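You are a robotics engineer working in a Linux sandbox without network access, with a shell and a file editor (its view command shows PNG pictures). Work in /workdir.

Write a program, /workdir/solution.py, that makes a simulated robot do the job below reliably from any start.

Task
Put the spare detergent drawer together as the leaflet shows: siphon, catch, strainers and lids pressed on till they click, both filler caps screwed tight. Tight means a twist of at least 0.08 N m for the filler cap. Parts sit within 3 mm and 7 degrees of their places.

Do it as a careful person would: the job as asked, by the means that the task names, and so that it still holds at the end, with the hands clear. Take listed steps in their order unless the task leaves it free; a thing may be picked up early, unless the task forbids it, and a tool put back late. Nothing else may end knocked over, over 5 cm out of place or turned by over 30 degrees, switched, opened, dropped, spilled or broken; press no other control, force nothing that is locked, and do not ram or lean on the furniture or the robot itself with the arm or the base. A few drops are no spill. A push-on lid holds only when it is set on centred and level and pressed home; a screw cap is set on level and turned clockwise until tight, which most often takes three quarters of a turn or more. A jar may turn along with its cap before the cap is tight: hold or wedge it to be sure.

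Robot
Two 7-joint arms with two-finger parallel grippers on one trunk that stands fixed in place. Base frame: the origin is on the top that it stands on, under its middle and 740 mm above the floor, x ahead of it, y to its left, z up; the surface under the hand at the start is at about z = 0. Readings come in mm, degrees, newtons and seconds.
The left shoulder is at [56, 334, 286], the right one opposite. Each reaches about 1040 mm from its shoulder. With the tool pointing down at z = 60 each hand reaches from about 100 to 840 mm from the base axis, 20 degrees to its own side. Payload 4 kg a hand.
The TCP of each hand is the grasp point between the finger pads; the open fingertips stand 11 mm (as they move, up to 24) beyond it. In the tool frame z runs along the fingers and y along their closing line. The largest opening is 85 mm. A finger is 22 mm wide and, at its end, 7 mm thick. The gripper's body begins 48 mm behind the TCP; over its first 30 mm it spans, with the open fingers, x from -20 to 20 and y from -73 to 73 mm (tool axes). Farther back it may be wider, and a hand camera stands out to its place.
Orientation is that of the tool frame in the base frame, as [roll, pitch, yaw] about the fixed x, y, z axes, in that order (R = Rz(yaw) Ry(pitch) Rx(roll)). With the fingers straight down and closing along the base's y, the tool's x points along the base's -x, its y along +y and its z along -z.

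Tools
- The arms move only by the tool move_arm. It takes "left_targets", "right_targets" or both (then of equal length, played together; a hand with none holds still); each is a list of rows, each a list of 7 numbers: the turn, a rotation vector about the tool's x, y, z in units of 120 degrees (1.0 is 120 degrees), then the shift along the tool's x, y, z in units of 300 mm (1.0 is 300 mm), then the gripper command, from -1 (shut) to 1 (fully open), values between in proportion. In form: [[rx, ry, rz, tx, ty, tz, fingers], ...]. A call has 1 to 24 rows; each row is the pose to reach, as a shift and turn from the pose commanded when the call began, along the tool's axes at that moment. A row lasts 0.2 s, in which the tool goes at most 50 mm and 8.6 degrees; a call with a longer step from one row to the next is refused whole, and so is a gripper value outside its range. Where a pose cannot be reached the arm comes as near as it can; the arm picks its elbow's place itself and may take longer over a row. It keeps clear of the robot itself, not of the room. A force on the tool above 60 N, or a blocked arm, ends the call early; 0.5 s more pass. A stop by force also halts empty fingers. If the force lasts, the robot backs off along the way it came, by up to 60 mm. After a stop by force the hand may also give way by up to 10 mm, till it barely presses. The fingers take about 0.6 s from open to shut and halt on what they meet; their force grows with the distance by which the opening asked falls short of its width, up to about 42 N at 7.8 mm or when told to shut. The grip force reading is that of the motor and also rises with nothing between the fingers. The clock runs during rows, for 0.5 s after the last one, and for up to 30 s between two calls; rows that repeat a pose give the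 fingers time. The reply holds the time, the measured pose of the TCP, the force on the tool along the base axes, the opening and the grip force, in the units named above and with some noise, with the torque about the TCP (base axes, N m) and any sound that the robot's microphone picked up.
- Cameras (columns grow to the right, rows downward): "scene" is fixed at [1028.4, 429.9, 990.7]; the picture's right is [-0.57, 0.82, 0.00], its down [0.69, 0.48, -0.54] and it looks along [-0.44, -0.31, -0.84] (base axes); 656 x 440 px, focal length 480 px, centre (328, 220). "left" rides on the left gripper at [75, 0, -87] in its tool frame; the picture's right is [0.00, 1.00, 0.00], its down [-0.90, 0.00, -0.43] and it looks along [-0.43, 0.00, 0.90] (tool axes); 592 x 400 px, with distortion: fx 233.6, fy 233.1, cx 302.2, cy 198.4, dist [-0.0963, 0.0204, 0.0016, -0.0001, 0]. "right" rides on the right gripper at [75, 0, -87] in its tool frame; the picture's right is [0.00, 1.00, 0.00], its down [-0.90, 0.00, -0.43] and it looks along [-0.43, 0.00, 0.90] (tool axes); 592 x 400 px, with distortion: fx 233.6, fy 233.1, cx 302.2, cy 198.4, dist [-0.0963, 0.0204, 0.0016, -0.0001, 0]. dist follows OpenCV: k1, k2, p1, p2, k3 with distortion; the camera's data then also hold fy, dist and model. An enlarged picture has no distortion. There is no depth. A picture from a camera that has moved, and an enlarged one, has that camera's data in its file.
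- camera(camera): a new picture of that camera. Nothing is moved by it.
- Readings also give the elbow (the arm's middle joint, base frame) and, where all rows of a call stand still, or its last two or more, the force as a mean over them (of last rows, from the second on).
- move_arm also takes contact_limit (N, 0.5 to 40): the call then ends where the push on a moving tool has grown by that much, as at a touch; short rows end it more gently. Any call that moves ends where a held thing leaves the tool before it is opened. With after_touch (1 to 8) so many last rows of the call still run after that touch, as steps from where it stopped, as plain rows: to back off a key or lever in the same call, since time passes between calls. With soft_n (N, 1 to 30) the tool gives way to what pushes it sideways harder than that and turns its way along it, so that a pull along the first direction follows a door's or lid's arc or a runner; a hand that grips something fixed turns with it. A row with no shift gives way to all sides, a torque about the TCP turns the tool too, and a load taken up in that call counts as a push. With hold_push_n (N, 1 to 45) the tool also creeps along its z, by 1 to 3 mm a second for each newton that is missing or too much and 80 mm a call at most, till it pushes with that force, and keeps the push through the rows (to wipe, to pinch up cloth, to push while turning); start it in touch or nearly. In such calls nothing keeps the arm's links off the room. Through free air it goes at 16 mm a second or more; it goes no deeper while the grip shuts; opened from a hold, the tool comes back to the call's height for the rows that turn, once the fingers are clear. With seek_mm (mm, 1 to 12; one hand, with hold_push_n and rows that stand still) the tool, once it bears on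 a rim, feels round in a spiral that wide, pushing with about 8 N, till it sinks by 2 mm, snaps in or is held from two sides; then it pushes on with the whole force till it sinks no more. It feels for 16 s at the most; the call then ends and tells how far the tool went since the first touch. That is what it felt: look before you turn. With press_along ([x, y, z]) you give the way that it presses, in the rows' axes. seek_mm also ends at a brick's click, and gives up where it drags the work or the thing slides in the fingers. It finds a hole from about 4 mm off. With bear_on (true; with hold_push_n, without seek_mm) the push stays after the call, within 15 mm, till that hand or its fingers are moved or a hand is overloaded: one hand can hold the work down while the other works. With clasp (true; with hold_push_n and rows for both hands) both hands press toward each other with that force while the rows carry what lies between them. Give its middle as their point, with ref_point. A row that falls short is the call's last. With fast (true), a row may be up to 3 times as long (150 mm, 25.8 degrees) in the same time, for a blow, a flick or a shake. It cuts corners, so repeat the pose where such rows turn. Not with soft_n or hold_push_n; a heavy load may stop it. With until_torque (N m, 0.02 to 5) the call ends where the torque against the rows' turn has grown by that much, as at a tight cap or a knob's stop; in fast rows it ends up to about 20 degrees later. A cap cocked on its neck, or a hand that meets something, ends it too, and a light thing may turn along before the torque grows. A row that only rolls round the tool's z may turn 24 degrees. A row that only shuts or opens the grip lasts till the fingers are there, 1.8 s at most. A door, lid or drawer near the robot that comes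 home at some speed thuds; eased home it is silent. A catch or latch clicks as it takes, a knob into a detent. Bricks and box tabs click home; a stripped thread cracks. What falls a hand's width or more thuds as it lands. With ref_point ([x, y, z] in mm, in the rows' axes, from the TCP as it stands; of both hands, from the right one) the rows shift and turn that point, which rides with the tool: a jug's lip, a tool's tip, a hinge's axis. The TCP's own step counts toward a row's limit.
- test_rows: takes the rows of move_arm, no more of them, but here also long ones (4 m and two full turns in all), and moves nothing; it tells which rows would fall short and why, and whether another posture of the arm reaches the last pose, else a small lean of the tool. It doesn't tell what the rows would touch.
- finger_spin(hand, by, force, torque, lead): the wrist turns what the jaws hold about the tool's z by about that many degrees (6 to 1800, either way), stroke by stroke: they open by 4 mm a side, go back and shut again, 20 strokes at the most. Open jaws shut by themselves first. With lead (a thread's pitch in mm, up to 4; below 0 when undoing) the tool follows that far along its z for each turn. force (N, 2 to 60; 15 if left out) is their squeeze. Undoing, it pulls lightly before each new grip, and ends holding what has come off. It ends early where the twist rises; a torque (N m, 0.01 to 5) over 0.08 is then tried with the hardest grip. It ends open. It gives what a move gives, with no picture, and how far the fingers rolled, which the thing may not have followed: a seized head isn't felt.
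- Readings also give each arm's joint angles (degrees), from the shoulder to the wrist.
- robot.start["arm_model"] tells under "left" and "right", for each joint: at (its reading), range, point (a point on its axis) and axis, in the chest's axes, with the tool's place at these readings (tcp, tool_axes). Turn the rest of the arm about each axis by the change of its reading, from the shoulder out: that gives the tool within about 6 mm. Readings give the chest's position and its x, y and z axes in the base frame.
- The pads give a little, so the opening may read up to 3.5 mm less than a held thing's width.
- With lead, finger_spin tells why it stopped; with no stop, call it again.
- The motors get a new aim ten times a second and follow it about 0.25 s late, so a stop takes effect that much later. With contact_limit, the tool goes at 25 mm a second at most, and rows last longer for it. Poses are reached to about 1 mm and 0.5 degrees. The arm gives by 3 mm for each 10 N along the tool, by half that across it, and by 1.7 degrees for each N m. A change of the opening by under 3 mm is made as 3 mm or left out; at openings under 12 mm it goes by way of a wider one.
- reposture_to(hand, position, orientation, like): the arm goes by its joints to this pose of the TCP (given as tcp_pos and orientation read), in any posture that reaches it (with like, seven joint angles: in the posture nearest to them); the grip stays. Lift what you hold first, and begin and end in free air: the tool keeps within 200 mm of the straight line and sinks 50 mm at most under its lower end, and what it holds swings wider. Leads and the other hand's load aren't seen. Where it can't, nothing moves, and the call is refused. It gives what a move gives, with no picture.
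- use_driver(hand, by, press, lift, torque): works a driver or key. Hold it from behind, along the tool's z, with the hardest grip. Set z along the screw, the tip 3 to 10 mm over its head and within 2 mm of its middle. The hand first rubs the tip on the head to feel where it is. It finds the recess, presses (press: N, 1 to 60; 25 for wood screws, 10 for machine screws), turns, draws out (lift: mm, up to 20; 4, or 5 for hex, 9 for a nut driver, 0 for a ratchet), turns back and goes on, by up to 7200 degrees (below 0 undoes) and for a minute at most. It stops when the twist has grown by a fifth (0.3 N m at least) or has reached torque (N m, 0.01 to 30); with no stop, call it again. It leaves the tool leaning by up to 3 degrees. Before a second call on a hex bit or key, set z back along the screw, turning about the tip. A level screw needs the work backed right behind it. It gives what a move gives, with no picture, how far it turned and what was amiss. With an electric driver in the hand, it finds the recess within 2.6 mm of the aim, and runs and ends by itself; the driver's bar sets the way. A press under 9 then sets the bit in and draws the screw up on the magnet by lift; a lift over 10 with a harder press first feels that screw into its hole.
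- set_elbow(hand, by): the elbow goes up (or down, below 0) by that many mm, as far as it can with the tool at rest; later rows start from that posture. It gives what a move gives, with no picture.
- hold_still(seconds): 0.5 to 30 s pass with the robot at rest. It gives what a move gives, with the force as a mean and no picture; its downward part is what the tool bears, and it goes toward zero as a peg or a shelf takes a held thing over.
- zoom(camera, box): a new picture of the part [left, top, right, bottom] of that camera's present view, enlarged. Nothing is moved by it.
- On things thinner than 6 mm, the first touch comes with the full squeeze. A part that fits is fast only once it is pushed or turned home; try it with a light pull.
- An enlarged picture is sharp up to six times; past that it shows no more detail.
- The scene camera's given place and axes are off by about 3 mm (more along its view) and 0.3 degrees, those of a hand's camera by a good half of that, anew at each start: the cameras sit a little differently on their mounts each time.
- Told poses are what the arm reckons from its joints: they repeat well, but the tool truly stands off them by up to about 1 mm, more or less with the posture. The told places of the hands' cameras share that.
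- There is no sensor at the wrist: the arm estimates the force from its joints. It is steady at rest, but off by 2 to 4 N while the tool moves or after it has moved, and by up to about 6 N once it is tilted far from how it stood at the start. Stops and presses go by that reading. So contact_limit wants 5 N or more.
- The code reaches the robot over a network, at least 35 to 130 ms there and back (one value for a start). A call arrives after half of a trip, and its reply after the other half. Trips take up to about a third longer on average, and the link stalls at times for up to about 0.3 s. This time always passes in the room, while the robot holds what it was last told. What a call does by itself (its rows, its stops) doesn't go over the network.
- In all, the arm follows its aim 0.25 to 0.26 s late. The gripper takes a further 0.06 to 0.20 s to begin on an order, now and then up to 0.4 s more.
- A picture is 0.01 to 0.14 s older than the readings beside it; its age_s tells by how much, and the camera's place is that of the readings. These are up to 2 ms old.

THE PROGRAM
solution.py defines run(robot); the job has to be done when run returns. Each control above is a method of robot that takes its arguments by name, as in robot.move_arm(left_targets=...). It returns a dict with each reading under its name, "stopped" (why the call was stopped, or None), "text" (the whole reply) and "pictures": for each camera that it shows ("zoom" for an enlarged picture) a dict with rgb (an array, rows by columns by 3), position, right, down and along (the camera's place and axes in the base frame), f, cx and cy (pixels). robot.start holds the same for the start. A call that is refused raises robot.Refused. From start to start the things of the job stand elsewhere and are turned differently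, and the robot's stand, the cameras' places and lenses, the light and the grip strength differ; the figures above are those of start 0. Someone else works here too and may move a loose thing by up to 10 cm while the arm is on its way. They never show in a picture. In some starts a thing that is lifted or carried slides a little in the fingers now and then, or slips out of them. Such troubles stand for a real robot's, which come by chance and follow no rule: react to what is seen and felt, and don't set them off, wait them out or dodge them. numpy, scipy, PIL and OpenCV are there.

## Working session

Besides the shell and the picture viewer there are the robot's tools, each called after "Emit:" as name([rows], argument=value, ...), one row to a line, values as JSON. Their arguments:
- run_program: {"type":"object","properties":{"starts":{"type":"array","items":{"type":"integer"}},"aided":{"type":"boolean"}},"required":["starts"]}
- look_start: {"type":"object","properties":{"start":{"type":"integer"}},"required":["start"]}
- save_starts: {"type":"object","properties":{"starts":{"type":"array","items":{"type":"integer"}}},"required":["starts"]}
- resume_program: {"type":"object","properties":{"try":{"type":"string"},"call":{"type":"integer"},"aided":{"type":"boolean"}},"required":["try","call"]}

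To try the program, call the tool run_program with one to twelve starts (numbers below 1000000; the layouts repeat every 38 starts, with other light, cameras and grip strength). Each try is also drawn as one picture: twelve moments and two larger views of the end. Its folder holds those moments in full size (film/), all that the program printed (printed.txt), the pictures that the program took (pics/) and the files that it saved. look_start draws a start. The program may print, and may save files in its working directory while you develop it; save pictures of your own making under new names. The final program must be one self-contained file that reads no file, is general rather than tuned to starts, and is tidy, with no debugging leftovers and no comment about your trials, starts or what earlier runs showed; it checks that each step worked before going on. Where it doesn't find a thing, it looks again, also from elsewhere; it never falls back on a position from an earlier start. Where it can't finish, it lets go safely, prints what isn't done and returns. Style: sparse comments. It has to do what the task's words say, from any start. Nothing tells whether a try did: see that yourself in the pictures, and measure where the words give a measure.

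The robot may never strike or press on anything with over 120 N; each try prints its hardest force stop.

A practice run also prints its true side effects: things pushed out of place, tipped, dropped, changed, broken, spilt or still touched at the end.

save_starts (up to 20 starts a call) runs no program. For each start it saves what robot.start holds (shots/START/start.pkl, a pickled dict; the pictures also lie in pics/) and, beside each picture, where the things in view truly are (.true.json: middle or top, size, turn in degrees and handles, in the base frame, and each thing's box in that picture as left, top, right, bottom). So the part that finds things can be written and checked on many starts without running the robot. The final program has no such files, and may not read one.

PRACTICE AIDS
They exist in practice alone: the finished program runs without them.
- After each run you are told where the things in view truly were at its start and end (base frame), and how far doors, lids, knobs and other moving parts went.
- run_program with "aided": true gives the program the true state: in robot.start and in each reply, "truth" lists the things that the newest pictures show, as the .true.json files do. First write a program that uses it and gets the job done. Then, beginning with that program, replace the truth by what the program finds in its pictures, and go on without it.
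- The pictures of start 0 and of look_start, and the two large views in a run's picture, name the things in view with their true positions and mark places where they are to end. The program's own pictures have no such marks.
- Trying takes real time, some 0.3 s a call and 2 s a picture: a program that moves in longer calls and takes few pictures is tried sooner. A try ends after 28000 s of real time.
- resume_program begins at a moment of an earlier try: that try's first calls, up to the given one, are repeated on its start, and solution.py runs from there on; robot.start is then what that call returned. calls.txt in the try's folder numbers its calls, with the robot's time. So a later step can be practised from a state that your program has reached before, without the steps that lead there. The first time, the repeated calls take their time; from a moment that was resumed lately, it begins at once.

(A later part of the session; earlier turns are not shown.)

View /workdir/v/a.png

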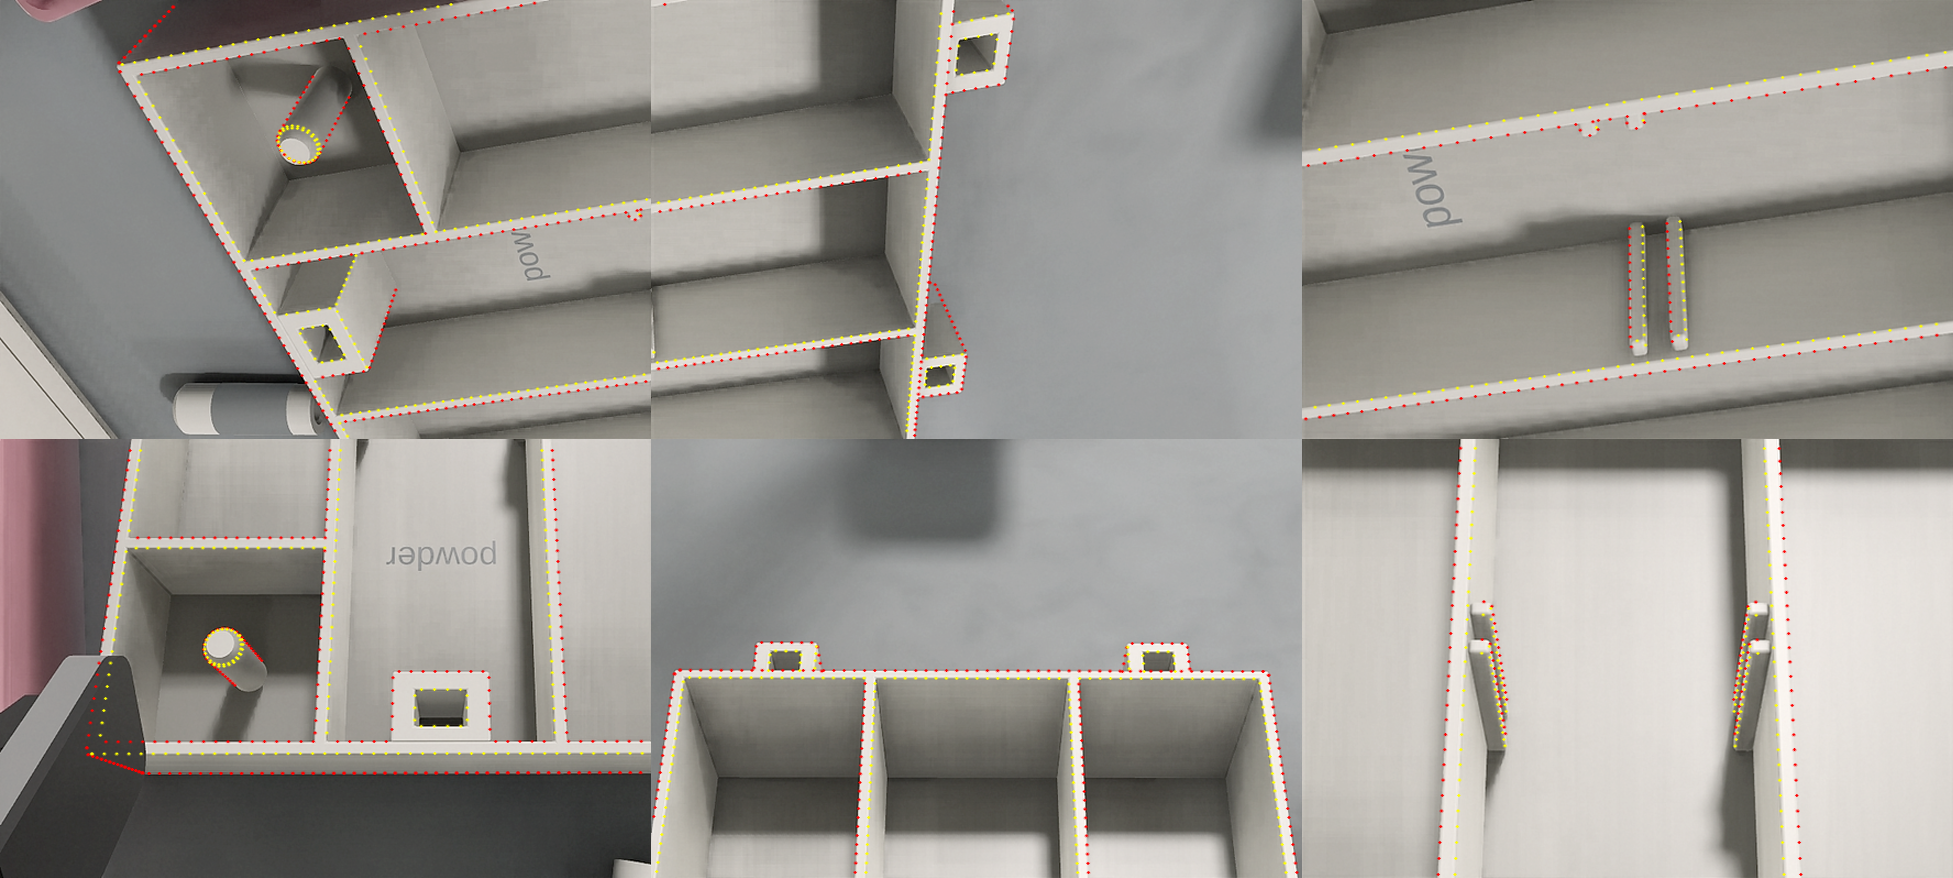

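```bash
cd /workdir; cat > t3.py <<'E'
from meas import *
import inspect
def D(f): return {k:v.default for k,v in inspect.signature(f).parameters.items()}
ims=[]
def go(f,free,T0,G,prior=None,show=None,reach=2.5,sc=1):
    par,Ts,sh=measure(f,D(f),free,[T0]*len(G),G,prior=prior,reach=reach)
    print('   ',[ (T[:3,3].round(1).tolist()) for T in Ts], Rotation.from_matrix(Ts[0][:3,:3]).as_euler('xyz',degrees=True))
    for i in (show or range(len(G))): ims.append(draw(G[i][-1],[(sh,Ts[i])],sc))
P=spread((2,2,1),(0.3,0.3,1))
def flap(fw=40,fh=3,pt=4,ph=42,tw=24,tt=12,t0=40,r=1.5,fr=.8):
    return Shape([block(fw,22,(0,fh),fr),block(54,pt,(1,ph)),block(tw,tt,(t0,64),r)])
go(flap,'fw fh pt ph tw tt t0 r'.split(),pose(turn(Z,-133),(567,311,0)),[V(5,[n]) for n in(3,6,8)],P)
def catch(hh=16,r=2,pw=12,pt=8,c=1.5,cz=2,l=16):
    return Shape([block(26,18,(0,hh),r),Solid(np.vstack([oblong(pw,pt,1),oblong(pw,pt,cz-l),oblong(pw-2*c,pt,-l)]))],step=1.5)
go(catch,'hh r pw pt c cz l'.split(),pose(turn(Z,96)@turn(X,90),(266,350,9)),[V(5,[n]) for n in(11,13,15)],P,[1])
def strainer(a=8,b=35,c=2,cz=2,bo=9,d=18):
    return Shape([lathe([(d,0),(d,48-cz),(d-2*c,48)])],[(circle(d,a),None),(circle(d,b),None),(circle(bo,0),-Z)],step=2)
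def lying(c,yaw,L): 
    R=turn(Z,yaw)@turn(Y,90); return pose(R,np.array(c)-R[:,2]*L/2)
go(strainer,'a b c cz bo d'.split(),lying((481,51,9),-11,48),[V(5,[n]) for n in(32,35)],P)
go(strainer,'a b c cz d'.split(),lying((495,-122,9),127,48),[V(5,[n]) for n in(59,)],P)
def siphon(c=2,cz=2,d=22): return Shape([lathe([(d,0),(d,60-cz),(d-2*c,60)])],step=2)
go(siphon,'c cz d'.split(),lying((240,-363,11),154,60),[V(5,[n]) for n in(52,54)],P,[1])
def cap(c=2,cz=2,d=34): return Shape([lathe([(d,0),(d,16-cz),(d-2*c,16)])],step=2)
go(cap,'c cz d'.split(),pose(None,(407,264,0)),[V(5,[n]) for n in(20,)],spread((2,2,.5)))
def front(t=10,bw=16,bd=14,b0=28,b1=36,pw=8,pd=8,py=9,p0=8,hw=110,hd=16,h1=14,r=1.5,x=55):
    S=[block(180,(-t,0),(0,74),r),block(hw,(-t-hd,-t+3),(0,h1),r)]
    for s in(1,-1): S+=[block((s*x-bw/2,s*x+bw/2),(-2,bd),(b0,b1),.8),block((s*x-pw/2,s*x+pw/2),(py-pd/2,py+pd/2),(p0,b0+2))]
    return Shape(S)
go(front,'t bw bd b0 b1 pw pd py p0 hw hd r x'.split(),pose(turn(Z,69),(425,-281,0)),[V(5,[n]) for n in(39,41,44)],P,reach=5)
mont(ims,4,'v/a.png',.82)
E
python3 t3.py
```

```text
fw=37.96(0.18) fh=4.20(0.25) pt=3.90(0.07) ph=40.22(0.13) tw=23.77(0.12) tt=11.83(0.10) t0=39.38(0.23) r=0.84(0.32) [0.65 0.82 0.84]
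    [[566.0, 309.1, -1.8], [566.6, 308.4, -0.4], [564.0, 307.7, 0.0]] [   0.32   -0.05 -132.91]
hh=16.11(2.24) r=3.21(0.70) pw=12.19(0.08) pt=5.65(0.43) c=1.24(0.14) cz=1.85(0.32) l=15.98(0.20) [0.99 0.94 0.95]
    [[265.0, 348.9, 9.0], [264.9, 348.5, 8.5], [265.0, 348.8, 8.7]] [89.78 -0.   96.39]
a=8.14(0.09) b=34.04(0.12) c=1.97(0.28) cz=2.00(0.15) bo=10.19(0.42) d=18.09(0.08) [0.84 0.66]
    [[456.2, 54.6, 8.7], [454.2, 54.9, 10.6]] [138.54  89.97 127.77]
a=7.86(0.16) b=33.83(0.15) c=2.06(0.10) cz=2.06(0.20) d=18.26(0.11) [0.81]
    [[509.0, -142.5, 7.6]] [-12.29  89.82 114.57]
c=1.96(0.17) cz=2.04(0.11) d=21.86(0.06) [0.89 0.9 ]
    [[265.0, -377.1, 10.3], [265.3, -377.1, 10.1]] [-19.61  89.96 134.44]
c=1.70(0.09) cz=2.10(0.14) d=34.40(0.14) [0.67]
    [[405.2, 263.5, 0.5]] [0. 0. 0.]
t=11.14(0.33) bw=15.77(0.28) bd=13.20(0.21) b0=28.66(0.82) b1=36.47(0.87) pw=8.11(0.22) pd=8.09(0.30) py=8.78(0.22) p0=8.29(0.87) hw=114.58(2.24) hd=13.89(2.24) r=2.84(0.86) x=55.41(0.22) [0.89 0.33 0.54]
    [[422.3, -281.7, 6.4], [425.2, -282.8, -0.8], [423.1, -280.5, -0.1]] [ 0.67 -0.05 68.41]
```

View /workdir/v/a.png

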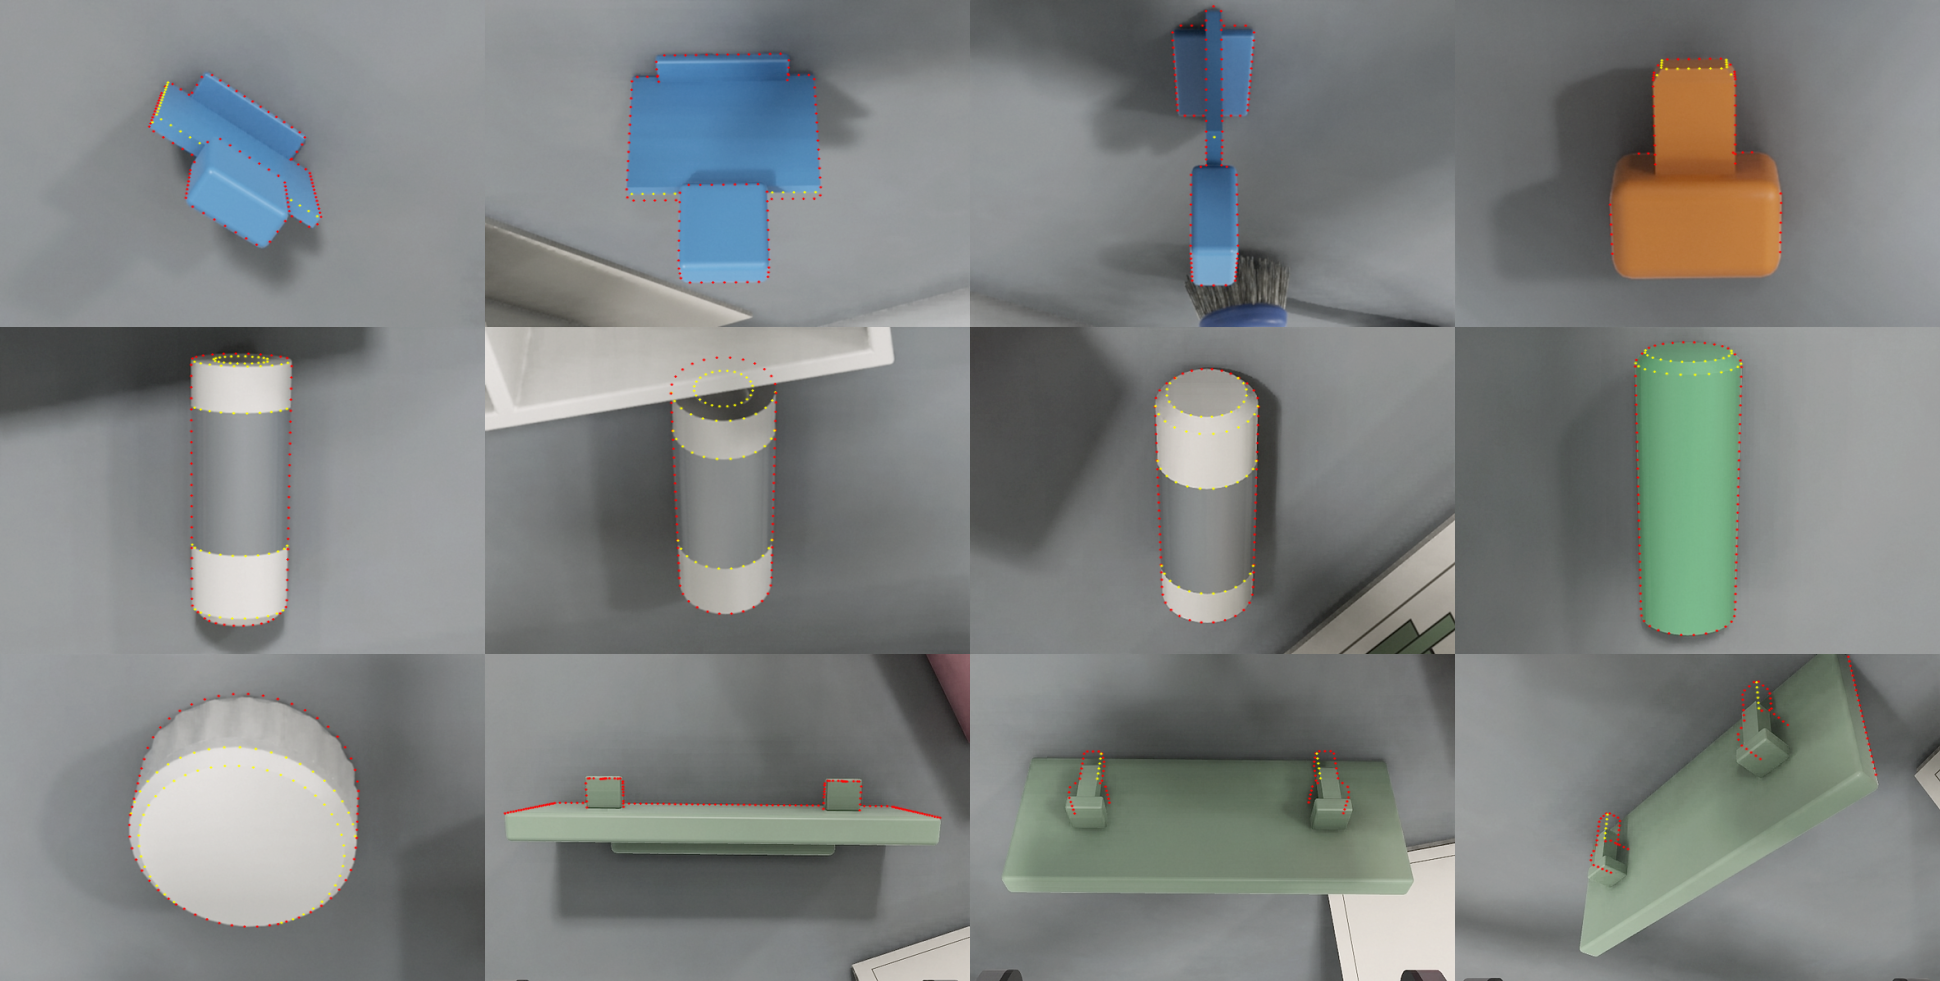

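```bash
cd /workdir; python3 - <<'E'
s=open('src/a_geometry.py').read()
s=s.replace("def sample(a, b, n1, n2, radius, crease):","def sample(a, b, n1, n2, radius, crease, owner):")
s=s.replace("radius, crease, length / count])","radius, crease, length / count, owner])")
s=s.replace("""        for solid in solids:
            for a, b, n1, n2 in solid.edges:
                sample(a, b, n1, n2, solid.radius, n1 @ n2 < 0.9 and solid.radius < 0.7)""","""        for index, solid in enumerate(solids):
            for a, b, n1, n2 in solid.edges:
                sample(a, b, n1, n2, solid.radius, n1 @ n2 < 0.9 and solid.radius < 1.1, index)""")
s=s.replace("sample(a, b, n, n, 0.0, True)","sample(a, b, n, n, 0.0, True, -1)")
s=s.replace("rows[:, 13] > 0, rows[:, 14]\n","rows[:, 13] > 0, rows[:, 14]\n        self.foreign = rows[:, 15:16] != np.arange(len(solids))\n")
s=s.replace("def hides(self, eye, points, slack=0.3):","def hides(self, eye, points, counted=True, slack=0.3):")
s=s.replace("""        return (np.maximum.reduceat(enter, self.first_plane, 1)
                < np.minimum.reduceat(leave, self.first_plane, 1)).any(1)""","""        crossed = np.maximum.reduceat(enter, self.first_plane, 1) < np.minimum.reduceat(leave, self.first_plane, 1)
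        return (crossed & counted).any(1)""")
s=s.replace("~self.hides(eye, at[keep])","~self.hides(eye, at[keep], self.foreign[keep])")
open('src/a_geometry.py','w').write(s)
E
cat > dev/e1.py <<'E'
def run(robot):
    b=B(robot)
    G=lambda w:w/42.5-1
    def pick(h,c,yaw,z,wo):
        R=Rz(yaw)@DOWN
        b.go(h,R,[c[0],c[1],160],G(wo)); b.go(h,R,[c[0],c[1],z]); r=b.go(h,R,[c[0],c[1],z],-1)
        print(h,c,r[h+'_opening'],r[h+'_finger_force'],r[h+'_force'])
        r=b.go(h,R,[c[0],c[1],220]); print(r[h+'_opening'],r[h+'_force']); return R
    def back(h,c,R,z,wo):
        b.go(h,R,[c[0],c[1],220]); b.go(h,R,[c[0],c[1],z+.5]); b.go(h,R,[c[0],c[1],z+.5],G(wo)); b.go(h,R,[c[0],c[1],220])
    def show(h,size,poses):
        o='left' if h=='right' else 'right'; s=1 if h=='left' else -1
        P=np.array([400,s*100,260])
        R,p=b.camlook(o,P,260,90*s,25,-8); b.go(o,R,p,1)
        for R in poses:
            b.go(h,R,P); b.zoomat(o,P+R[:,2]*25,size)
    b.go('right',DOWN,[400,-250,300])
    R=pick('left',[407,264],0,24,55)
    show('left',60,[Rx(-35)@DOWN,Rx(-75)@DOWN]); back('left',[407,264],R,24,55)
    R=pick('left',[252,229],2,36,50)
    show('left',160,[DOWN,Rx(-25)@DOWN,Rx(-60)@DOWN]); b.zoomat('right',[400-80,75,248],70); b.go('left',Rx(-25)@DOWN,[400,100,260]); b.zoomat('right',[400,90,237],70); b.zoomat('right',[400-80,90,237],70); back('left',[252,229],R,36,50)
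    R=pick('left',[340,144],-3,66,70)
    show('left',170,[DOWN,Rx(-60)@DOWN]); back('left',[340,144],R,66,70)
    b.go('left',DOWN,[400,250,300]); b.go('right',DOWN,[400,-250,300])
    R=pick('right',[431,-283],69,75,40)
    show('right',150,[Rx(25)@DOWN,Rx(25)@Rz(45)@DOWN,Rx(25)@Rz(90)@DOWN,Rx(60)@Rz(90)@DOWN,Rx(60)@DOWN]); back('right',[431,-283],R,75,40)
    R=pick('right',[240,-363],-26,25,45)
    show('right',70,[Rz(-80)@DOWN,Rz(-60)@DOWN]); back('right',[240,-363],R,25,45)
    R=pick('right',[495,-122],-53,25,40)
    show('right',60,[Rz(-80)@DOWN,Rz(-60)@DOWN])
E
cat dev/base0.py dev/e1.py > solution.py
```

```text
(no output)
```

Emit:
run_program(starts=[22])

```text
start 22: the program ran to its end; ended at 135 s after 89 calls; force stops 0; side effects: dose strainer1 is still touched; picture: runs/007_start22/film.png
truly, at the start (base frame, mm): detergent drawer tray middle [325.0, 0.0, 23.0], turned -90.0 degrees; powder flap middle [567.0, 311.0, 32.0], turned -133.0 degrees; drawer front middle [430.0, -283.0, 37.0], turned 69.0 degrees; detergent tank middle [340.0, 144.0, 30.0], turned -93.0 degrees; softener tank middle [370.0, -137.0, 30.0], turned 100.0 degrees; siphon cap middle [240.0, -363.0, 11.0], turned 154.0 degrees; release catch middle [266.0, 350.0, 9.0], turned 96.0 degrees; strainer middle [481.0, 51.0, 9.0], turned 169.0 degrees; detergent tank lid middle [252.0, 229.0, 11.0], turned 92.0 degrees; filler cap middle [407.0, 264.0, 8.0], turned 31.0 degrees; strainer middle [495.0, -122.0, 9.0], turned -53.0 degrees; softener tank lid middle [202.0, -255.0, 11.0], turned -75.0 degrees; filler cap middle [226.0, -451.0, 8.0], turned -166.0 degrees; catch block middle [428.0, 330.0, 9.0], turned -90.0 degrees; leaflet middle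 [636.0, -38.0, 133.0], turned -91.0 degrees; dish brush middle [648.0, 530.0, 20.0], turned -82.0 degrees
truly, at the end (base frame, mm): detergent drawer tray middle [325.0, 0.0, 23.0], turned -90.0 degrees; powder flap middle [567.0, 311.0, 32.0], turned -133.0 degrees; drawer front middle [431.0, -283.0, 37.0], turned 69.0 degrees; detergent tank middle [339.0, 145.0, 30.0], turned -93.0 degrees; softener tank middle [370.0, -137.0, 30.0], turned 100.0 degrees; siphon cap middle [240.0, -363.0, 11.0], turned 154.0 degrees; release catch middle [266.0, 350.0, 9.0], turned 96.0 degrees; strainer middle [481.0, 51.0, 9.0], turned 169.0 degrees; detergent tank lid middle [252.0, 229.0, 11.0], turned 92.0 degrees; filler cap middle [407.0, 265.0, 8.0], turned 31.0 degrees; strainer middle [400.0, -100.0, 243.0], turned -138.0 degrees; softener tank lid middle [202.0, -255.0, 11.0], turned -75.0 degrees; filler cap middle [226.0, -451.0, 8.0], turned -166.0 degrees; leaflet middle [636.0, -38.0, 133.0], turned -91.0 degrees
left [407, 264] 34.4 40.4 [0.2, -0.8, -0.6]
34.4 [-0.5, -0.1, -1.9]
go left [252 229  36] err [ 0.1  0.1 37.4] None
go left [252 229  36] err [ 0.5  0.1 34.3] None
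left [252, 229] 0.0 32.8 [-1.2, -0.9, 0.0]
0.0 [-0.4, -0.6, -1.6]
go left [252.  229.   36.5] err [ 1.1 -1.7 20.9] None
go left [252.  229.   36.5] err [ 1.2 -1.7 15.9] None
left [340, 144] 50.0 40.9 [-0.6, -0.2, -0.7]
50.0 [0.6, -0.3, -3.1]
right [431, -283] 12.0 40.8 [1.4, 1.0, 2.7]
12.0 [2.0, -0.6, -0.1]
go right [ 240 -363   25] err [-0.3  0.1 98.7] None
go right [ 240 -363   25] err [ 0.   0.4 97.5] None
right [240, -363] 0.0 33.0 [1.8, 0.2, 0.5]
0.0 [1.4, -0.7, -0.7]
go right [ 240.  -363.    25.5] err [ 0.1 -0.1 95.9] None
go right [ 240.  -363.    25.5] err [ 0.7  0.  93.5] None
right [495, -122] 17.6 40.2 [0.7, -0.9, 0.6]
17.6 [0.9, 0.7, 0.7]
```

```bash
cd /workdir; d=$(ls -d runs/* | tail -1); python3 mont.py v/a.png 4 .83 $(ls $d/pics/*zoom.png)
```

```text
(no output)
```

View /workdir/v/a.png

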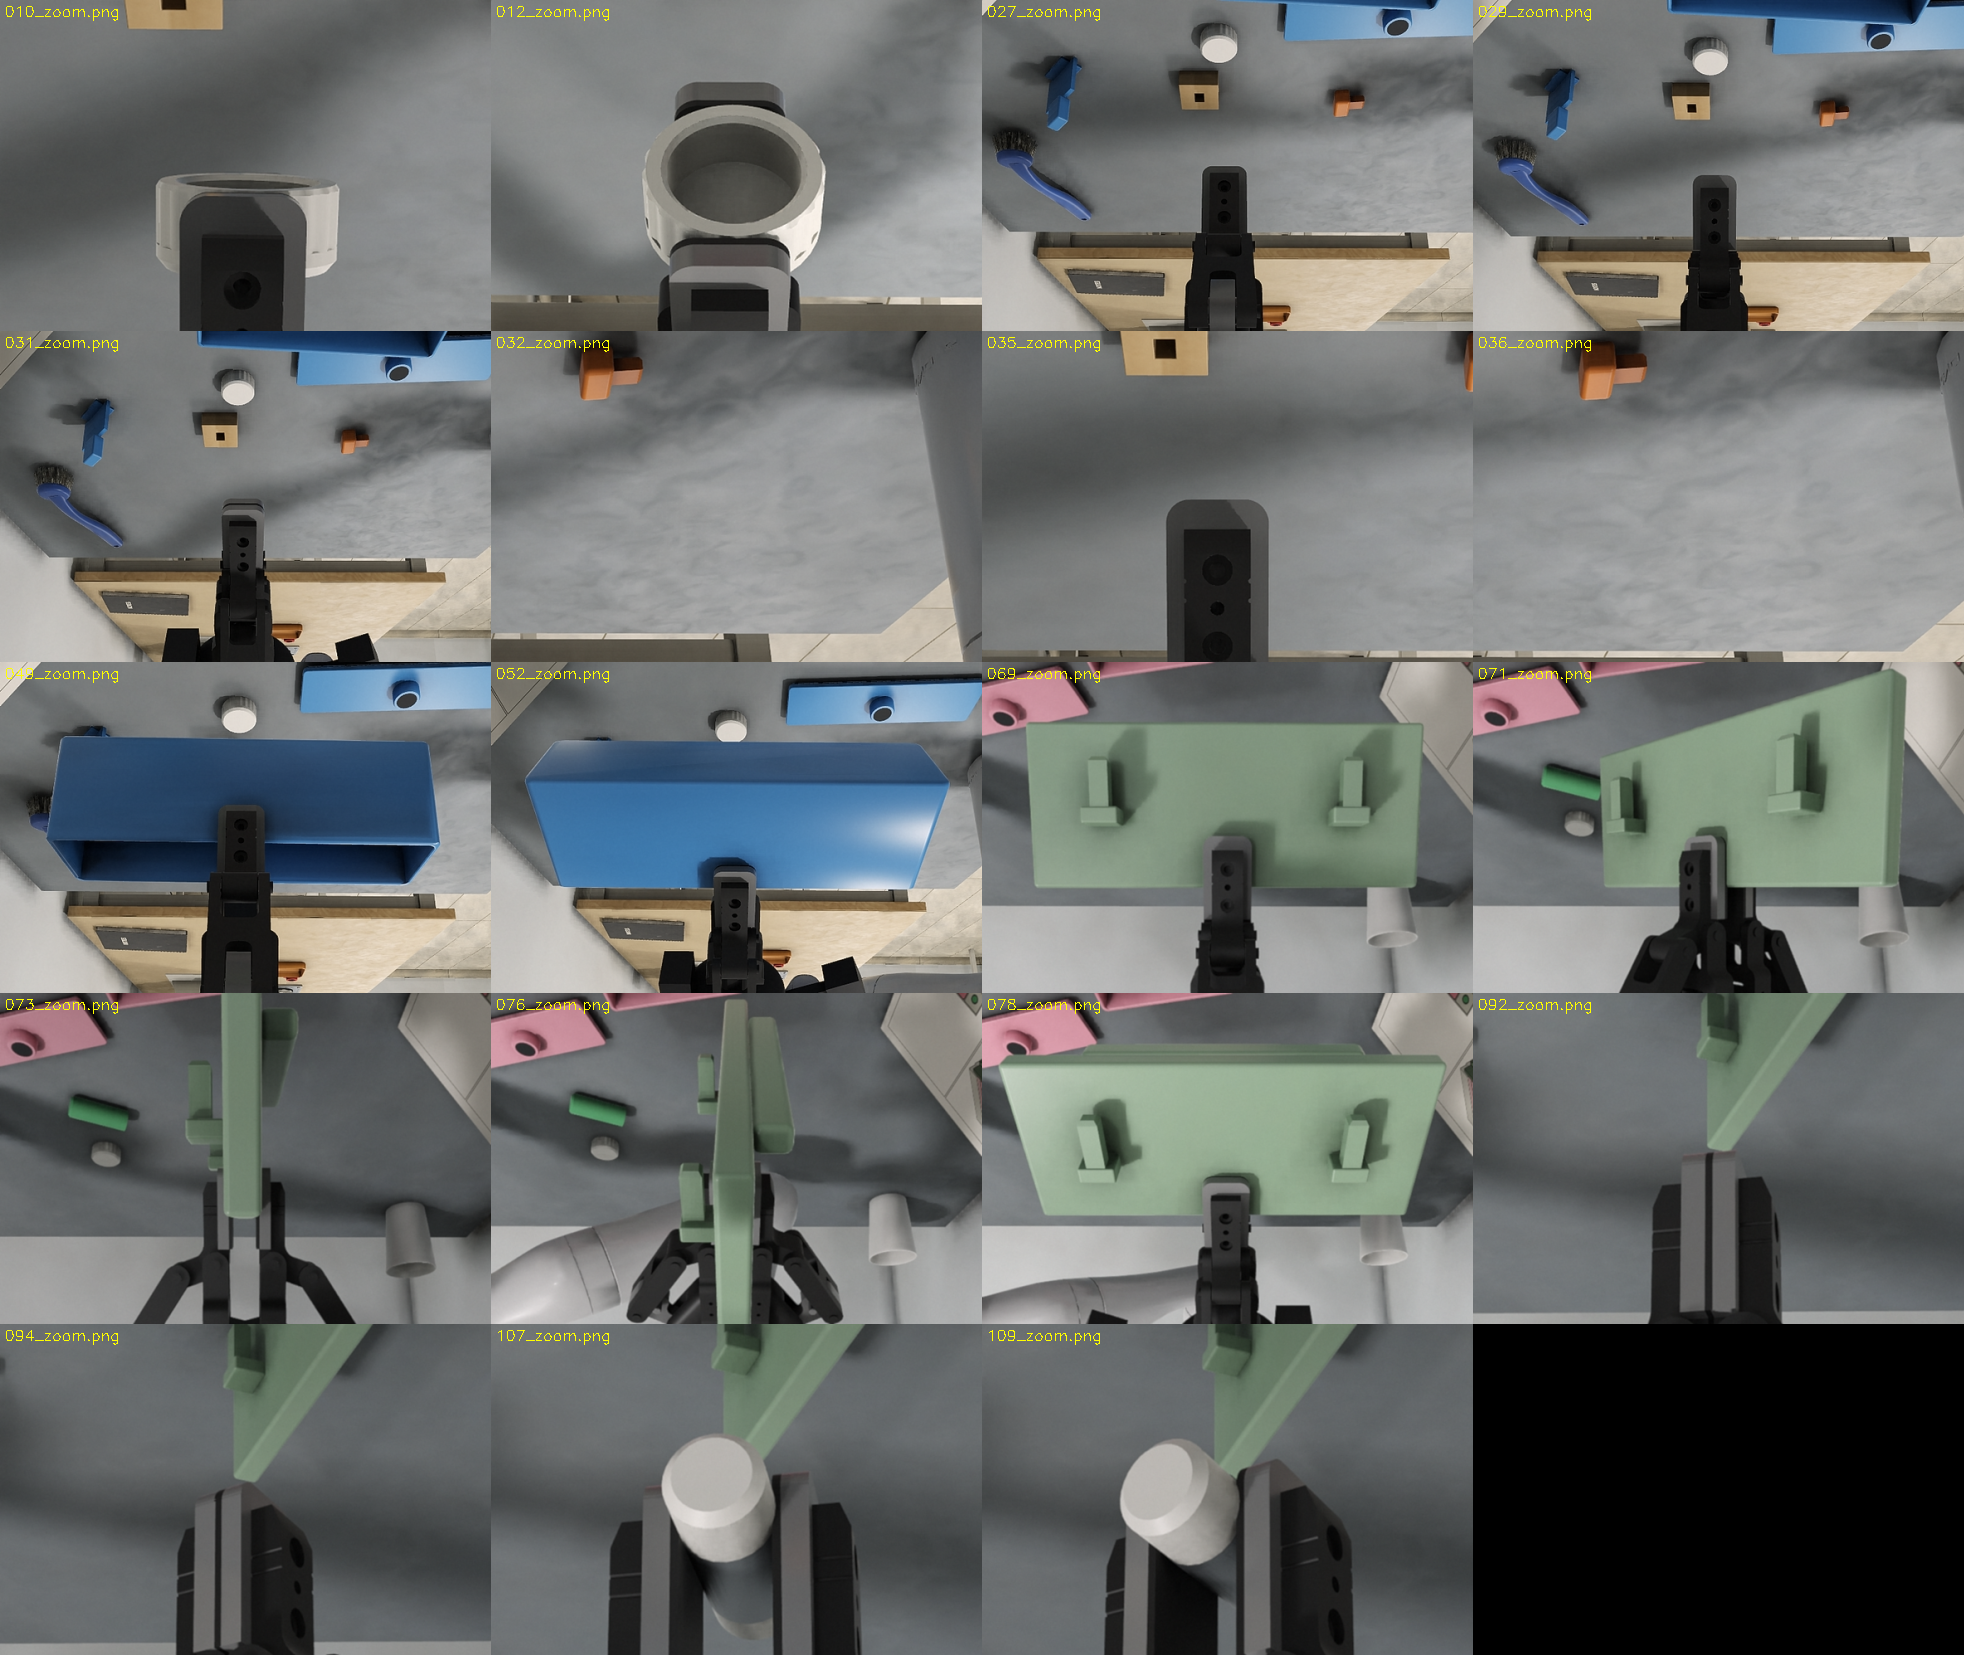

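```bash
cd /workdir; cat > t4.py <<'E'
from meas import *
for s in (0,22,5):
  d=pickle.load(open(f'shots/{s}/start.pkl','rb'))
  for h in('left','right'):
    m=d['arm_model'][h]; P=np.array(m['point']);A=unit(np.array(m['axis'])); T=pose(np.array(m['tool_axes']).T,m['tcp'])
    for j in range(7):
        R=turn(A[j],-m['at'][j]); 
        A[j+1:]=A[j+1:]@R.T; P[j+1:]=(P[j+1:]-P[j])@R.T+P[j]; T=pose(R@T[:3,:3],R@(T[:3,3]-P[j])+P[j])
    if s!=5 or 1: print(h,P.round(1).tolist(),A.round(3).tolist(),T[:3].round(3).tolist())
LOG=pickle.load(open('runs/007_start22/log.pkl','rb'))
d=pickle.load(open(f'shots/22/start.pkl','rb'))
for h in('left','right'):
    m=d['arm_model'][h]; E=[]
    for l in LOG:
        st=l[3]; q=np.array(st[h+'_joint angles'])-m['at']; T=pose(np.array(m['tool_axes']).T,m['tcp'])
        for j in range(6,-1,-1):
            R=turn(unit(np.array(m['axis'][j])),q[j]); T=pose(R@T[:3,:3],R@(T[:3,3]-m['point'][j])+m['point'][j])
        E.append(T[:3,3]+st['chest position']-st[h+'_tcp_pos'])
    print(np.mean(E,0),np.std(E,0))
for l in LOG[14:20]: print(l[0],l[3]['time'],l[3]['left_joint angles'],l[3]['left_tcp_pos'],[k for k in l[2] if k not in LOG[0][2]], l[2]['text'][-200:] if l is LOG[16] else '')
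E
python3 t4.py
```

```text
left [[60.0, 330.0, -128.3], [60.0, 335.4, 0.0], [59.9, 341.8, 210.4], [60.0, 335.4, 420.8], [60.1, 329.1, 629.2], [60.1, 328.9, 735.1], [60.1, 328.8, 902.5]] [[0.0, 0.0, -1.0], [0.0, 1.0, 0.0], [0.0, 0.0, 1.0], [0.0, 1.0, -0.0], [0.0, -0.0, 1.0], [0.0, 1.0, -0.0], [0.0, -0.0, 1.0]] [[-1.0, -0.0, 0.0, 60.216], [0.0, -1.0, -0.0, 328.825], [0.0, -0.0, 1.0, 1044.631]]
right [[60.0, -330.0, -128.3], [60.0, -335.4, -0.0], [60.0, -341.7, 210.4], [60.0, -335.4, 420.8], [59.9, -329.0, 629.2], [60.0, -328.9, 735.1], [59.9, -328.6, 902.5]] [[0.0, 0.0, 1.0], [-0.0, 1.0, 0.0], [0.0, 0.0, -1.0], [-0.0, 1.0, 0.0], [0.0, 0.0, -1.0], [-0.0, 1.0, 0.0], [0.0, -0.0, -1.0]] [[-1.0, 0.0, -0.0, 59.96], [-0.0, -1.0, 0.0, -328.551], [-0.0, 0.0, 1.0, 1044.587]]
left [[60.0, 330.0, -128.3], [60.0, 335.4, 0.0], [60.0, 341.7, 210.5], [60.1, 335.3, 420.8], [60.2, 328.9, 629.2], [60.1, 328.8, 735.1], [60.1, 328.7, 902.6]] [[0.0, 0.0, -1.0], [0.0, 1.0, 0.0], [-0.0, -0.0, 1.0], [0.0, 1.0, 0.0], [-0.0, 0.0, 1.0], [0.0, 1.0, -0.0], [-0.0, 0.0, 1.0]] [[-1.0, -0.0, -0.0, 60.071], [0.0, -1.0, 0.0, 328.726], [-0.0, 0.0, 1.0, 1044.624]]
right [[60.0, -330.0, -128.3], [60.0, -335.4, -0.0], [60.0, -341.7, 210.4], [59.9, -335.3, 420.8], [59.9, -328.9, 629.3], [60.0, -328.8, 735.2], [60.0, -328.6, 902.6]] [[0.0, 0.0, 1.0], [-0.0, 1.0, 0.0], [-0.0, -0.0, -1.0], [0.0, 1.0, -0.0], [-0.0, -0.0, -1.0], [0.0, 1.0, -0.0], [-0.0, -0.0, -1.0]] [[-1.0, 0.0, 0.0, 60.003], [-0.0, -1.0, 0.0, -328.558], [0.0, 0.0, 1.0, 1044.741]]
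left [[60.0, 330.0, -128.3], [60.0, 335.3, 0.0], [60.0, 341.7, 210.4], [59.9, 335.3, 420.8], [59.9, 329.0, 629.3], [59.9, 328.9, 735.2], [59.9, 328.6, 902.7]] [[0.0, 0.0, -1.0], [-0.0, 1.0, 0.0], [-0.0, 0.0, 1.0], [-0.0, 1.0, 0.0], [-0.0, 0.0, 1.0], [-0.0, 1.0, 0.0], [-0.0, -0.0, 1.0]] [[-1.0, -0.0, -0.0, 59.964], [0.0, -1.0, -0.0, 328.684], [-0.0, -0.0, 1.0, 1044.714]]
right [[60.0, -330.0, -128.3], [60.0, -335.4, 0.0], [60.0, -341.7, 210.4], [60.0, -335.4, 420.8], [59.9, -328.9, 629.2], [59.9, -328.9, 735.1], [59.9, -328.6, 902.6]] [[0.0, 0.0, 1.0], [0.0, 1.0, 0.0], [0.0, 0.0, -1.0], [0.0, 1.0, -0.0], [0.0, -0.0, -1.0], [0.0, 1.0, -0.0], [0.0, -0.0, -1.0]] [[-1.0, -0.0, -0.0, 59.945], [0.0, -1.0, 0.0, -328.574], [-0.0, 0.0, 1.0, 1044.643]]
[ 0.3  -0.02  0.07] [0.3  0.27 0.26]
[0.25 0.03 0.  ] [0.26 0.23 0.31]
move_arm 25.2 [135.4, -40.9, 73.8, 139.3, 44.9, 62.9, 87.3] [251.6, 230.4, 159.9] ["left joints allow a turn about the tool's z of"] 
move_arm 33.9 [0.6, 22.4, -34.3, 144.9, 38.2, 20.7, 108.8] [252.1, 229.1, 73.4] ['left hand out of reach, approached as far as the arm can', "left joints allow a turn about the tool's z of"] 
move_arm 35.6 [-5.5, 25.4, -42.7, 145.3, 49.4, 22.7, 96.8] [252.5, 229.1, 70.3] ['left hand out of reach, approached as far as the arm can', "left joints allow a turn about the tool's z of"] ]
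right_elbow: [428.9, -503.0, 390.7]
left joints allow a turn about the tool's z of: [130.0, -290.0]
chest position: [0.2, -0.0, 285.9]
chest axes: [[1.0, 0.0, 0.0], [0.0, 1.0, 0.0], [0.0, 0.0, 1.0]]
move_arm 37.7 [-70.5, 15.5, -109.8, 128.3, 17.2, 58.3, 128.8] [252.9, 228.4, 219.5] ["left joints allow a turn about the tool's z of"] 
move_arm 38.5 [-70.4, 15.5, -109.6, 128.2, 17.2, 58.4, 128.9] [253.1, 228.4, 219.6] [] 
move_arm 40.7 [-8.3, 30.0, -64.9, 94.3, 28.1, 74.1, 118.1] [399.8, 99.6, 259.8] ["left joints allow a turn about the tool's z of"] 
```

```bash
cd /workdir; cat > src/d_arm.py <<'E'


# ---------------------------------------------------------------- arm kinematics

def spin(axis, radians):
    return Rotation.from_rotvec(np.asarray(radians)[..., None] * axis).as_matrix()


def wrap(degrees):
    return (degrees + 180) % 360 - 180


class Arm:
    """Batch kinematics of one arm, from the model that the robot gives."""

    def __init__(self, model, chest):
        points, axes = apply(chest, model['point']), unit(np.array(model['axis']) @ chest[:3, :3].T)
        tool = chest @ pose(Rotation.from_matrix(np.array(model['tool_axes']).T).as_matrix(), model['tcp'])
        for j, reading in enumerate(model['at']):
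            undo = twisted(np.eye(4), np.r_[0, 0, 0, -np.radians(reading) * axes[j]], points[j])
            points[j + 1:], axes[j + 1:] = apply(undo, points[j + 1:]), axes[j + 1:] @ undo[:3, :3].T
            tool = undo @ tool
        self.points, self.axes, self.tool = points, axes, tool
        self.limits = np.array(model['range'], float)
        self.shoulder = np.r_[points[0, :2], points[1, 2]]
        self.upper, self.fore, self.hand = np.diff([points[1, 2], points[3, 2], points[5, 2], tool[2, 3]])
        self.sense = np.sign(axes.sum(1))

    def forward(self, q):
        """Joint points, joint axes and tool poses for rows of joint angles."""
        q = np.radians(np.atleast_2d(q))
        R, p = np.tile(np.eye(3), (len(q), 1, 1)), np.zeros((len(q), 3))
        points, axes = [], []
        for j in range(7):
            points.append(R @ self.points[j] + p)
            axes.append(R @ self.axes[j])
            R = R @ spin(self.axes[j], q[:, j])
            p = points[-1] - R @ self.points[j]
        T = np.tile(np.eye(4), (len(q), 1, 1))
        T[:, :3, :3], T[:, :3, 3] = R @ self.tool[:3, :3], R @ self.tool[:3, 3] + p
        return np.stack(points, 1), np.stack(axes, 1), T

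    def follow(self, q, T, rounds=4):
        """Joint angles near q that reach the poses T, and whether they do."""
        q = np.array(np.atleast_2d(q), float)
        for k in range(rounds + 1):
            points, axes, now = self.forward(q)
            swing = Rotation.from_matrix(T[..., :3, :3] @ np.swapaxes(now[:, :3, :3], 1, 2)).as_rotvec()
            error = np.c_[(T[..., :3, 3] - now[:, :3, 3]) / 400, swing]
            if k < rounds:
                J = np.concatenate([np.cross(axes, now[:, None, :3, 3] - points) / 400, axes], 2)
                pull = np.linalg.solve(np.swapaxes(J, 1, 2) @ J + 1e-4 * np.eye(6), error[..., None])
                q += np.clip(np.degrees((J @ pull)[..., 0]), -20, 20)
        return q, np.abs(error).max(1) < 0.003

    def postures(self, T, swivel, flip_wrist=False):
        """Elbow-up joint angles for tool poses, the elbow swung aside by swivel degrees."""
        reach = T[:, :3, 3] - self.hand * T[:, :3, 2] - self.shoulder
        d = np.clip(np.linalg.norm(reach, axis=1), self.upper - self.fore + 1, self.upper + self.fore - 1)
        u = unit(reach)
        up = unit(Z - u * u[:, 2:])
        swivel = np.radians(swivel)[:, None]
        side = np.cos(swivel) * up + np.sin(swivel) * np.cross(u, up)
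        lift = np.arccos((self.upper ** 2 + d * d - self.fore ** 2) / (2 * self.upper * d))[:, None]
        bend = np.arccos((d * d - self.upper ** 2 - self.fore ** 2) / (2 * self.upper * self.fore))
        z, x = np.cos(lift) * u + np.sin(lift) * side, np.sin(lift) * u - np.cos(lift) * side
        upper = np.stack([x, np.cross(z, x), z], 2)
        wrist = np.swapaxes(upper @ spin(Y, bend), 1, 2) @ T[:, :3, :3] @ self.tool[:3, :3].T

        def euler(R):
            return np.c_[np.arctan2(R[:, 1, 2], R[:, 0, 2]), np.arccos(np.clip(R[:, 2, 2], -1, 1)),
                         np.arctan2(R[:, 2, 1], -R[:, 2, 0])]

        last = euler(wrist) * (1, -1, 1) + (np.pi, 0, np.pi) if flip_wrist else euler(wrist)
        return wrap(np.degrees(np.c_[euler(upper), bend, last]) * self.sense)

    def room(self, q):
        """Degrees left to the nearest joint limit."""
        return np.minimum(q - self.limits[:, 0], self.limits[:, 1] - q).min(-1)
E
cat > dev/e1.py <<'E'
def run(robot):
    b=B(robot); st=robot.start
    np.set_printoptions(precision=1,suppress=True,linewidth=150)
    chest=pose(np.array(st['chest axes']).T,st['chest position'])
    A={h:Arm(st['arm_model'][h],chest) for h in('left','right')}
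    def rp(h,T,psi):
        q,ok=A[h].follow(A[h].postures(T[None],np.array([psi])),T); q=q[0]
        q0=np.array(b.last[h+'_joint angles']); t0=b.last['time']; w=time.time()
        try: r=b.call('reposture_to',hand=h,position=T[:3,3].tolist(),orientation=Rotation.from_matrix(T[:3,:3]).as_euler('xyz',degrees=True).tolist(),like=q.tolist())
        except robot.Refused as e: print('REF',e); return
        print('rp',ok,'maxdq %.0f t %.1f w %.1f'%(abs(q-q0).max(),r['time']-t0,time.time()-w),np.array(r[h+'_joint angles'])-q,b.pose(h)[1]-T[:3,3],[k for k in r if k not in st][1:] if len(LOG)<2 else '')
    def mv(h,T):
        q,ok=A[h].follow(b.last[h+'_joint angles'],T,10); t0=b.last['time']; w=time.time()
        r=b.go(h,T[:3,:3],T[:3,3]); print(' mv t %.1f w %.1f'%(r['time']-t0,time.time()-w),np.array(r[h+'_joint angles'])-q[0],b.pose(h)[1]-T[:3,3])
    h='left'
    rp(h,pose(DOWN,[400,300,300]),0)
    for psi in (0,40,-40):
        rp(h,pose(DOWN,[400,300,200]),psi); mv(h,pose(DOWN,[400,300,100])); mv(h,pose(DOWN,[400,301,100]));mv(h,pose(DOWN,[400,300,200]))
    rp(h,pose(Rz(90)@DOWN,[330,0,200]),0); mv(h,pose(Rz(90)@DOWN,[330,0,100]))
    rp(h,pose(Rz(90)@DOWN,[330,0,110]),0)
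    rp(h,pose(Rz(-90)@DOWN,[330,500,200]),0); mv(h,pose(Rz(-90)@DOWN,[330,500,100]))
    rp(h,pose(Rx(-90)@DOWN,[330,100,250]),0); mv(h,pose(Rx(-90)@DOWN,[330,50,250]))
    rp(h,pose(DOWN,[330,500,300]),0)
    b.call('camera',camera='scene')
E
cat dev/base0.py src/a_geometry.py src/d_arm.py dev/e1.py > solution.py
```

```text
(no output)
```

Emit:
run_program(starts=[22])

```text
start 22: the program ran to its end; ended at 75 s after 22 calls; force stops 0; side effects: none; picture: runs/008_start22/film.png
truly, at the start (base frame, mm): detergent drawer tray middle [325.0, 0.0, 23.0], turned -90.0 degrees; powder flap middle [567.0, 311.0, 32.0], turned -133.0 degrees; drawer front middle [430.0, -283.0, 37.0], turned 69.0 degrees; detergent tank middle [340.0, 144.0, 30.0], turned -93.0 degrees; softener tank middle [370.0, -137.0, 30.0], turned 100.0 degrees; siphon cap middle [240.0, -363.0, 11.0], turned 154.0 degrees; release catch middle [266.0, 350.0, 9.0], turned 96.0 degrees; strainer middle [481.0, 51.0, 9.0], turned 169.0 degrees; detergent tank lid middle [252.0, 229.0, 11.0], turned 92.0 degrees; filler cap middle [407.0, 264.0, 8.0], turned 31.0 degrees; strainer middle [495.0, -122.0, 9.0], turned -53.0 degrees; softener tank lid middle [202.0, -255.0, 11.0], turned -75.0 degrees; filler cap middle [226.0, -451.0, 8.0], turned -166.0 degrees; catch block middle [428.0, 330.0, 9.0], turned -90.0 degrees; leaflet middle [636.0, -38.0, 133.0], turned -91.0 degrees; dish brush middle [648.0, 530.0, 20.0], turned -82.0 degrees
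truly, at the end (base frame, mm): detergent drawer tray middle [325.0, 0.0, 23.0], turned -90.0 degrees; powder flap middle [567.0, 311.0, 32.0], turned -133.0 degrees; drawer front middle [430.0, -283.0, 37.0], turned 69.0 degrees; detergent tank middle [340.0, 144.0, 30.0], turned -93.0 degrees; softener tank middle [370.0, -137.0, 30.0], turned 100.0 degrees; siphon cap middle [240.0, -363.0, 11.0], turned 154.0 degrees; release catch middle [266.0, 350.0, 9.0], turned 96.0 degrees; strainer middle [481.0, 51.0, 9.0], turned 169.0 degrees; detergent tank lid middle [252.0, 229.0, 11.0], turned 92.0 degrees; filler cap middle [407.0, 264.0, 8.0], turned 31.0 degrees; strainer middle [495.0, -122.0, 9.0], turned -53.0 degrees; softener tank lid middle [202.0, -255.0, 11.0], turned -75.0 degrees; filler cap middle [226.0, -451.0, 8.0], turned -166.0 degrees; leaflet middle [636.0, -38.0, 133.0], turned -91.0 degrees; catch block middle [428.0, 330.0, 9.0], turned -90.0 degrees; dish brush middle [648.0, 530.0, 20.0], turned -82.0 degrees
rp [ True] maxdq 130 t 6.5 w 3.3 [ 2.5 -0.1  2.5  0.1  0.  -0.2  0. ] [ 0.1 -0.1 -0.7] []
rp [ True] maxdq 19 t 1.8 w 1.2 [ 1.3  0.1  1.9 -0.2 -0.7  0.3  0.9] [ 0.   0.6 -0.1] 
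 mv t 1.2 w 0.7 [ -8.8   0.7 -11.9  -0.3   9.2   0.2  -9.8] [-0.1 -0.5 -0.4]
 mv t 0.8 w 0.5 [-0.1 -0.3 -0.   0.3 -0.1 -0.4  0.1] [-0.3  0.   0.8]
 mv t 1.3 w 0.8 [-4.5  0.6 -5.4 -0.2  1.7 -0.  -1.8] [ 0.7  0.5 -0.4]
rp [ True] maxdq 313 t 16.5 w 8.4 [ 0.1  0.4  0.4 -0.1 -0.2  0.5  0.2] [-0.2  0.   0.6] 
 mv t 1.3 w 1.0 [ 0.3  0.7  0.9 -0.1 -0.6  0.8  0.5] [ 0.1  0.4 -0.4]
 mv t 0.9 w 0.5 [ 0.2  0.1  0.  -0.1  0.   0.2 -0.2] [ 0.2 -0.9 -0.1]
 mv t 1.2 w 0.7 [ 0.5  0.7  1.3  0.4 -1.   0.3  1.3] [-1.   0.4 -0.6]
rp [ True] maxdq 277 t 14.7 w 8.0 [ 0.3 -0.2  0.6 -0.1 -0.4 -0.1  0.3] [-0.4 -0.5 -0.8] 
 mv t 1.2 w 1.0 [-0.5  0.4 -0.8 -0.   0.6  0.4 -0.2] [0.1 0.5 0.5]
 mv t 0.8 w 0.5 [-0.  -0.1  0.   0.1  0.1 -0.2 -0.3] [ 0.  -0.3  0.1]
 mv t 1.3 w 0.7 [-0.1  0.9 -0.7 -0.3  0.7  0.8 -0.8] [0.9 0.4 0.1]
rp [ True] maxdq 99 t 5.5 w 3.2 [ 0.7  0.1  1.  -0.1 -0.3  0.2  0.5] [0.1 0.  0. ] 
 mv t 1.2 w 1.0 [-0.4  0.  -0.7 -0.1  0.7  0.1 -1. ] [ 0.   0.  -0.1]
rp [ True] maxdq 2 t 0.9 w 0.6 [ 0.1 -0.   0.1  0.1  0.1 -0.2 -0.3] [-0.1 -0.  -0.2] 
rp [ True] maxdq 97 t 5.7 w 3.2 [ 2.9 -0.2  3.6  0.1 -1.   0.   1.3] [-0.1  0.1  0.5] 
 mv t 1.2 w 0.9 [-1.1  0.1 -1.8 -0.2  1.9  0.3 -2.3] [-0.5 -0.1 -0.4]
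rp [ True] maxdq 73 t 4.5 w 2.3 [-0.1 -0.5  0.   0.2 -0.1 -0.2 -0.2] [-0.2  0.3  0.5] 
 mv t 1.0 w 0.9 [ 0.1  0.5 -0.1 -0.5  0.3  0.3  0.1] [-0.6 -1.  -0.1]
rp [ True] maxdq 83 t 5.0 w 2.6 [ 3.  -0.2  3.   0.2  0.  -0.1  0.1] [-0.1  0.1  0.4]
```

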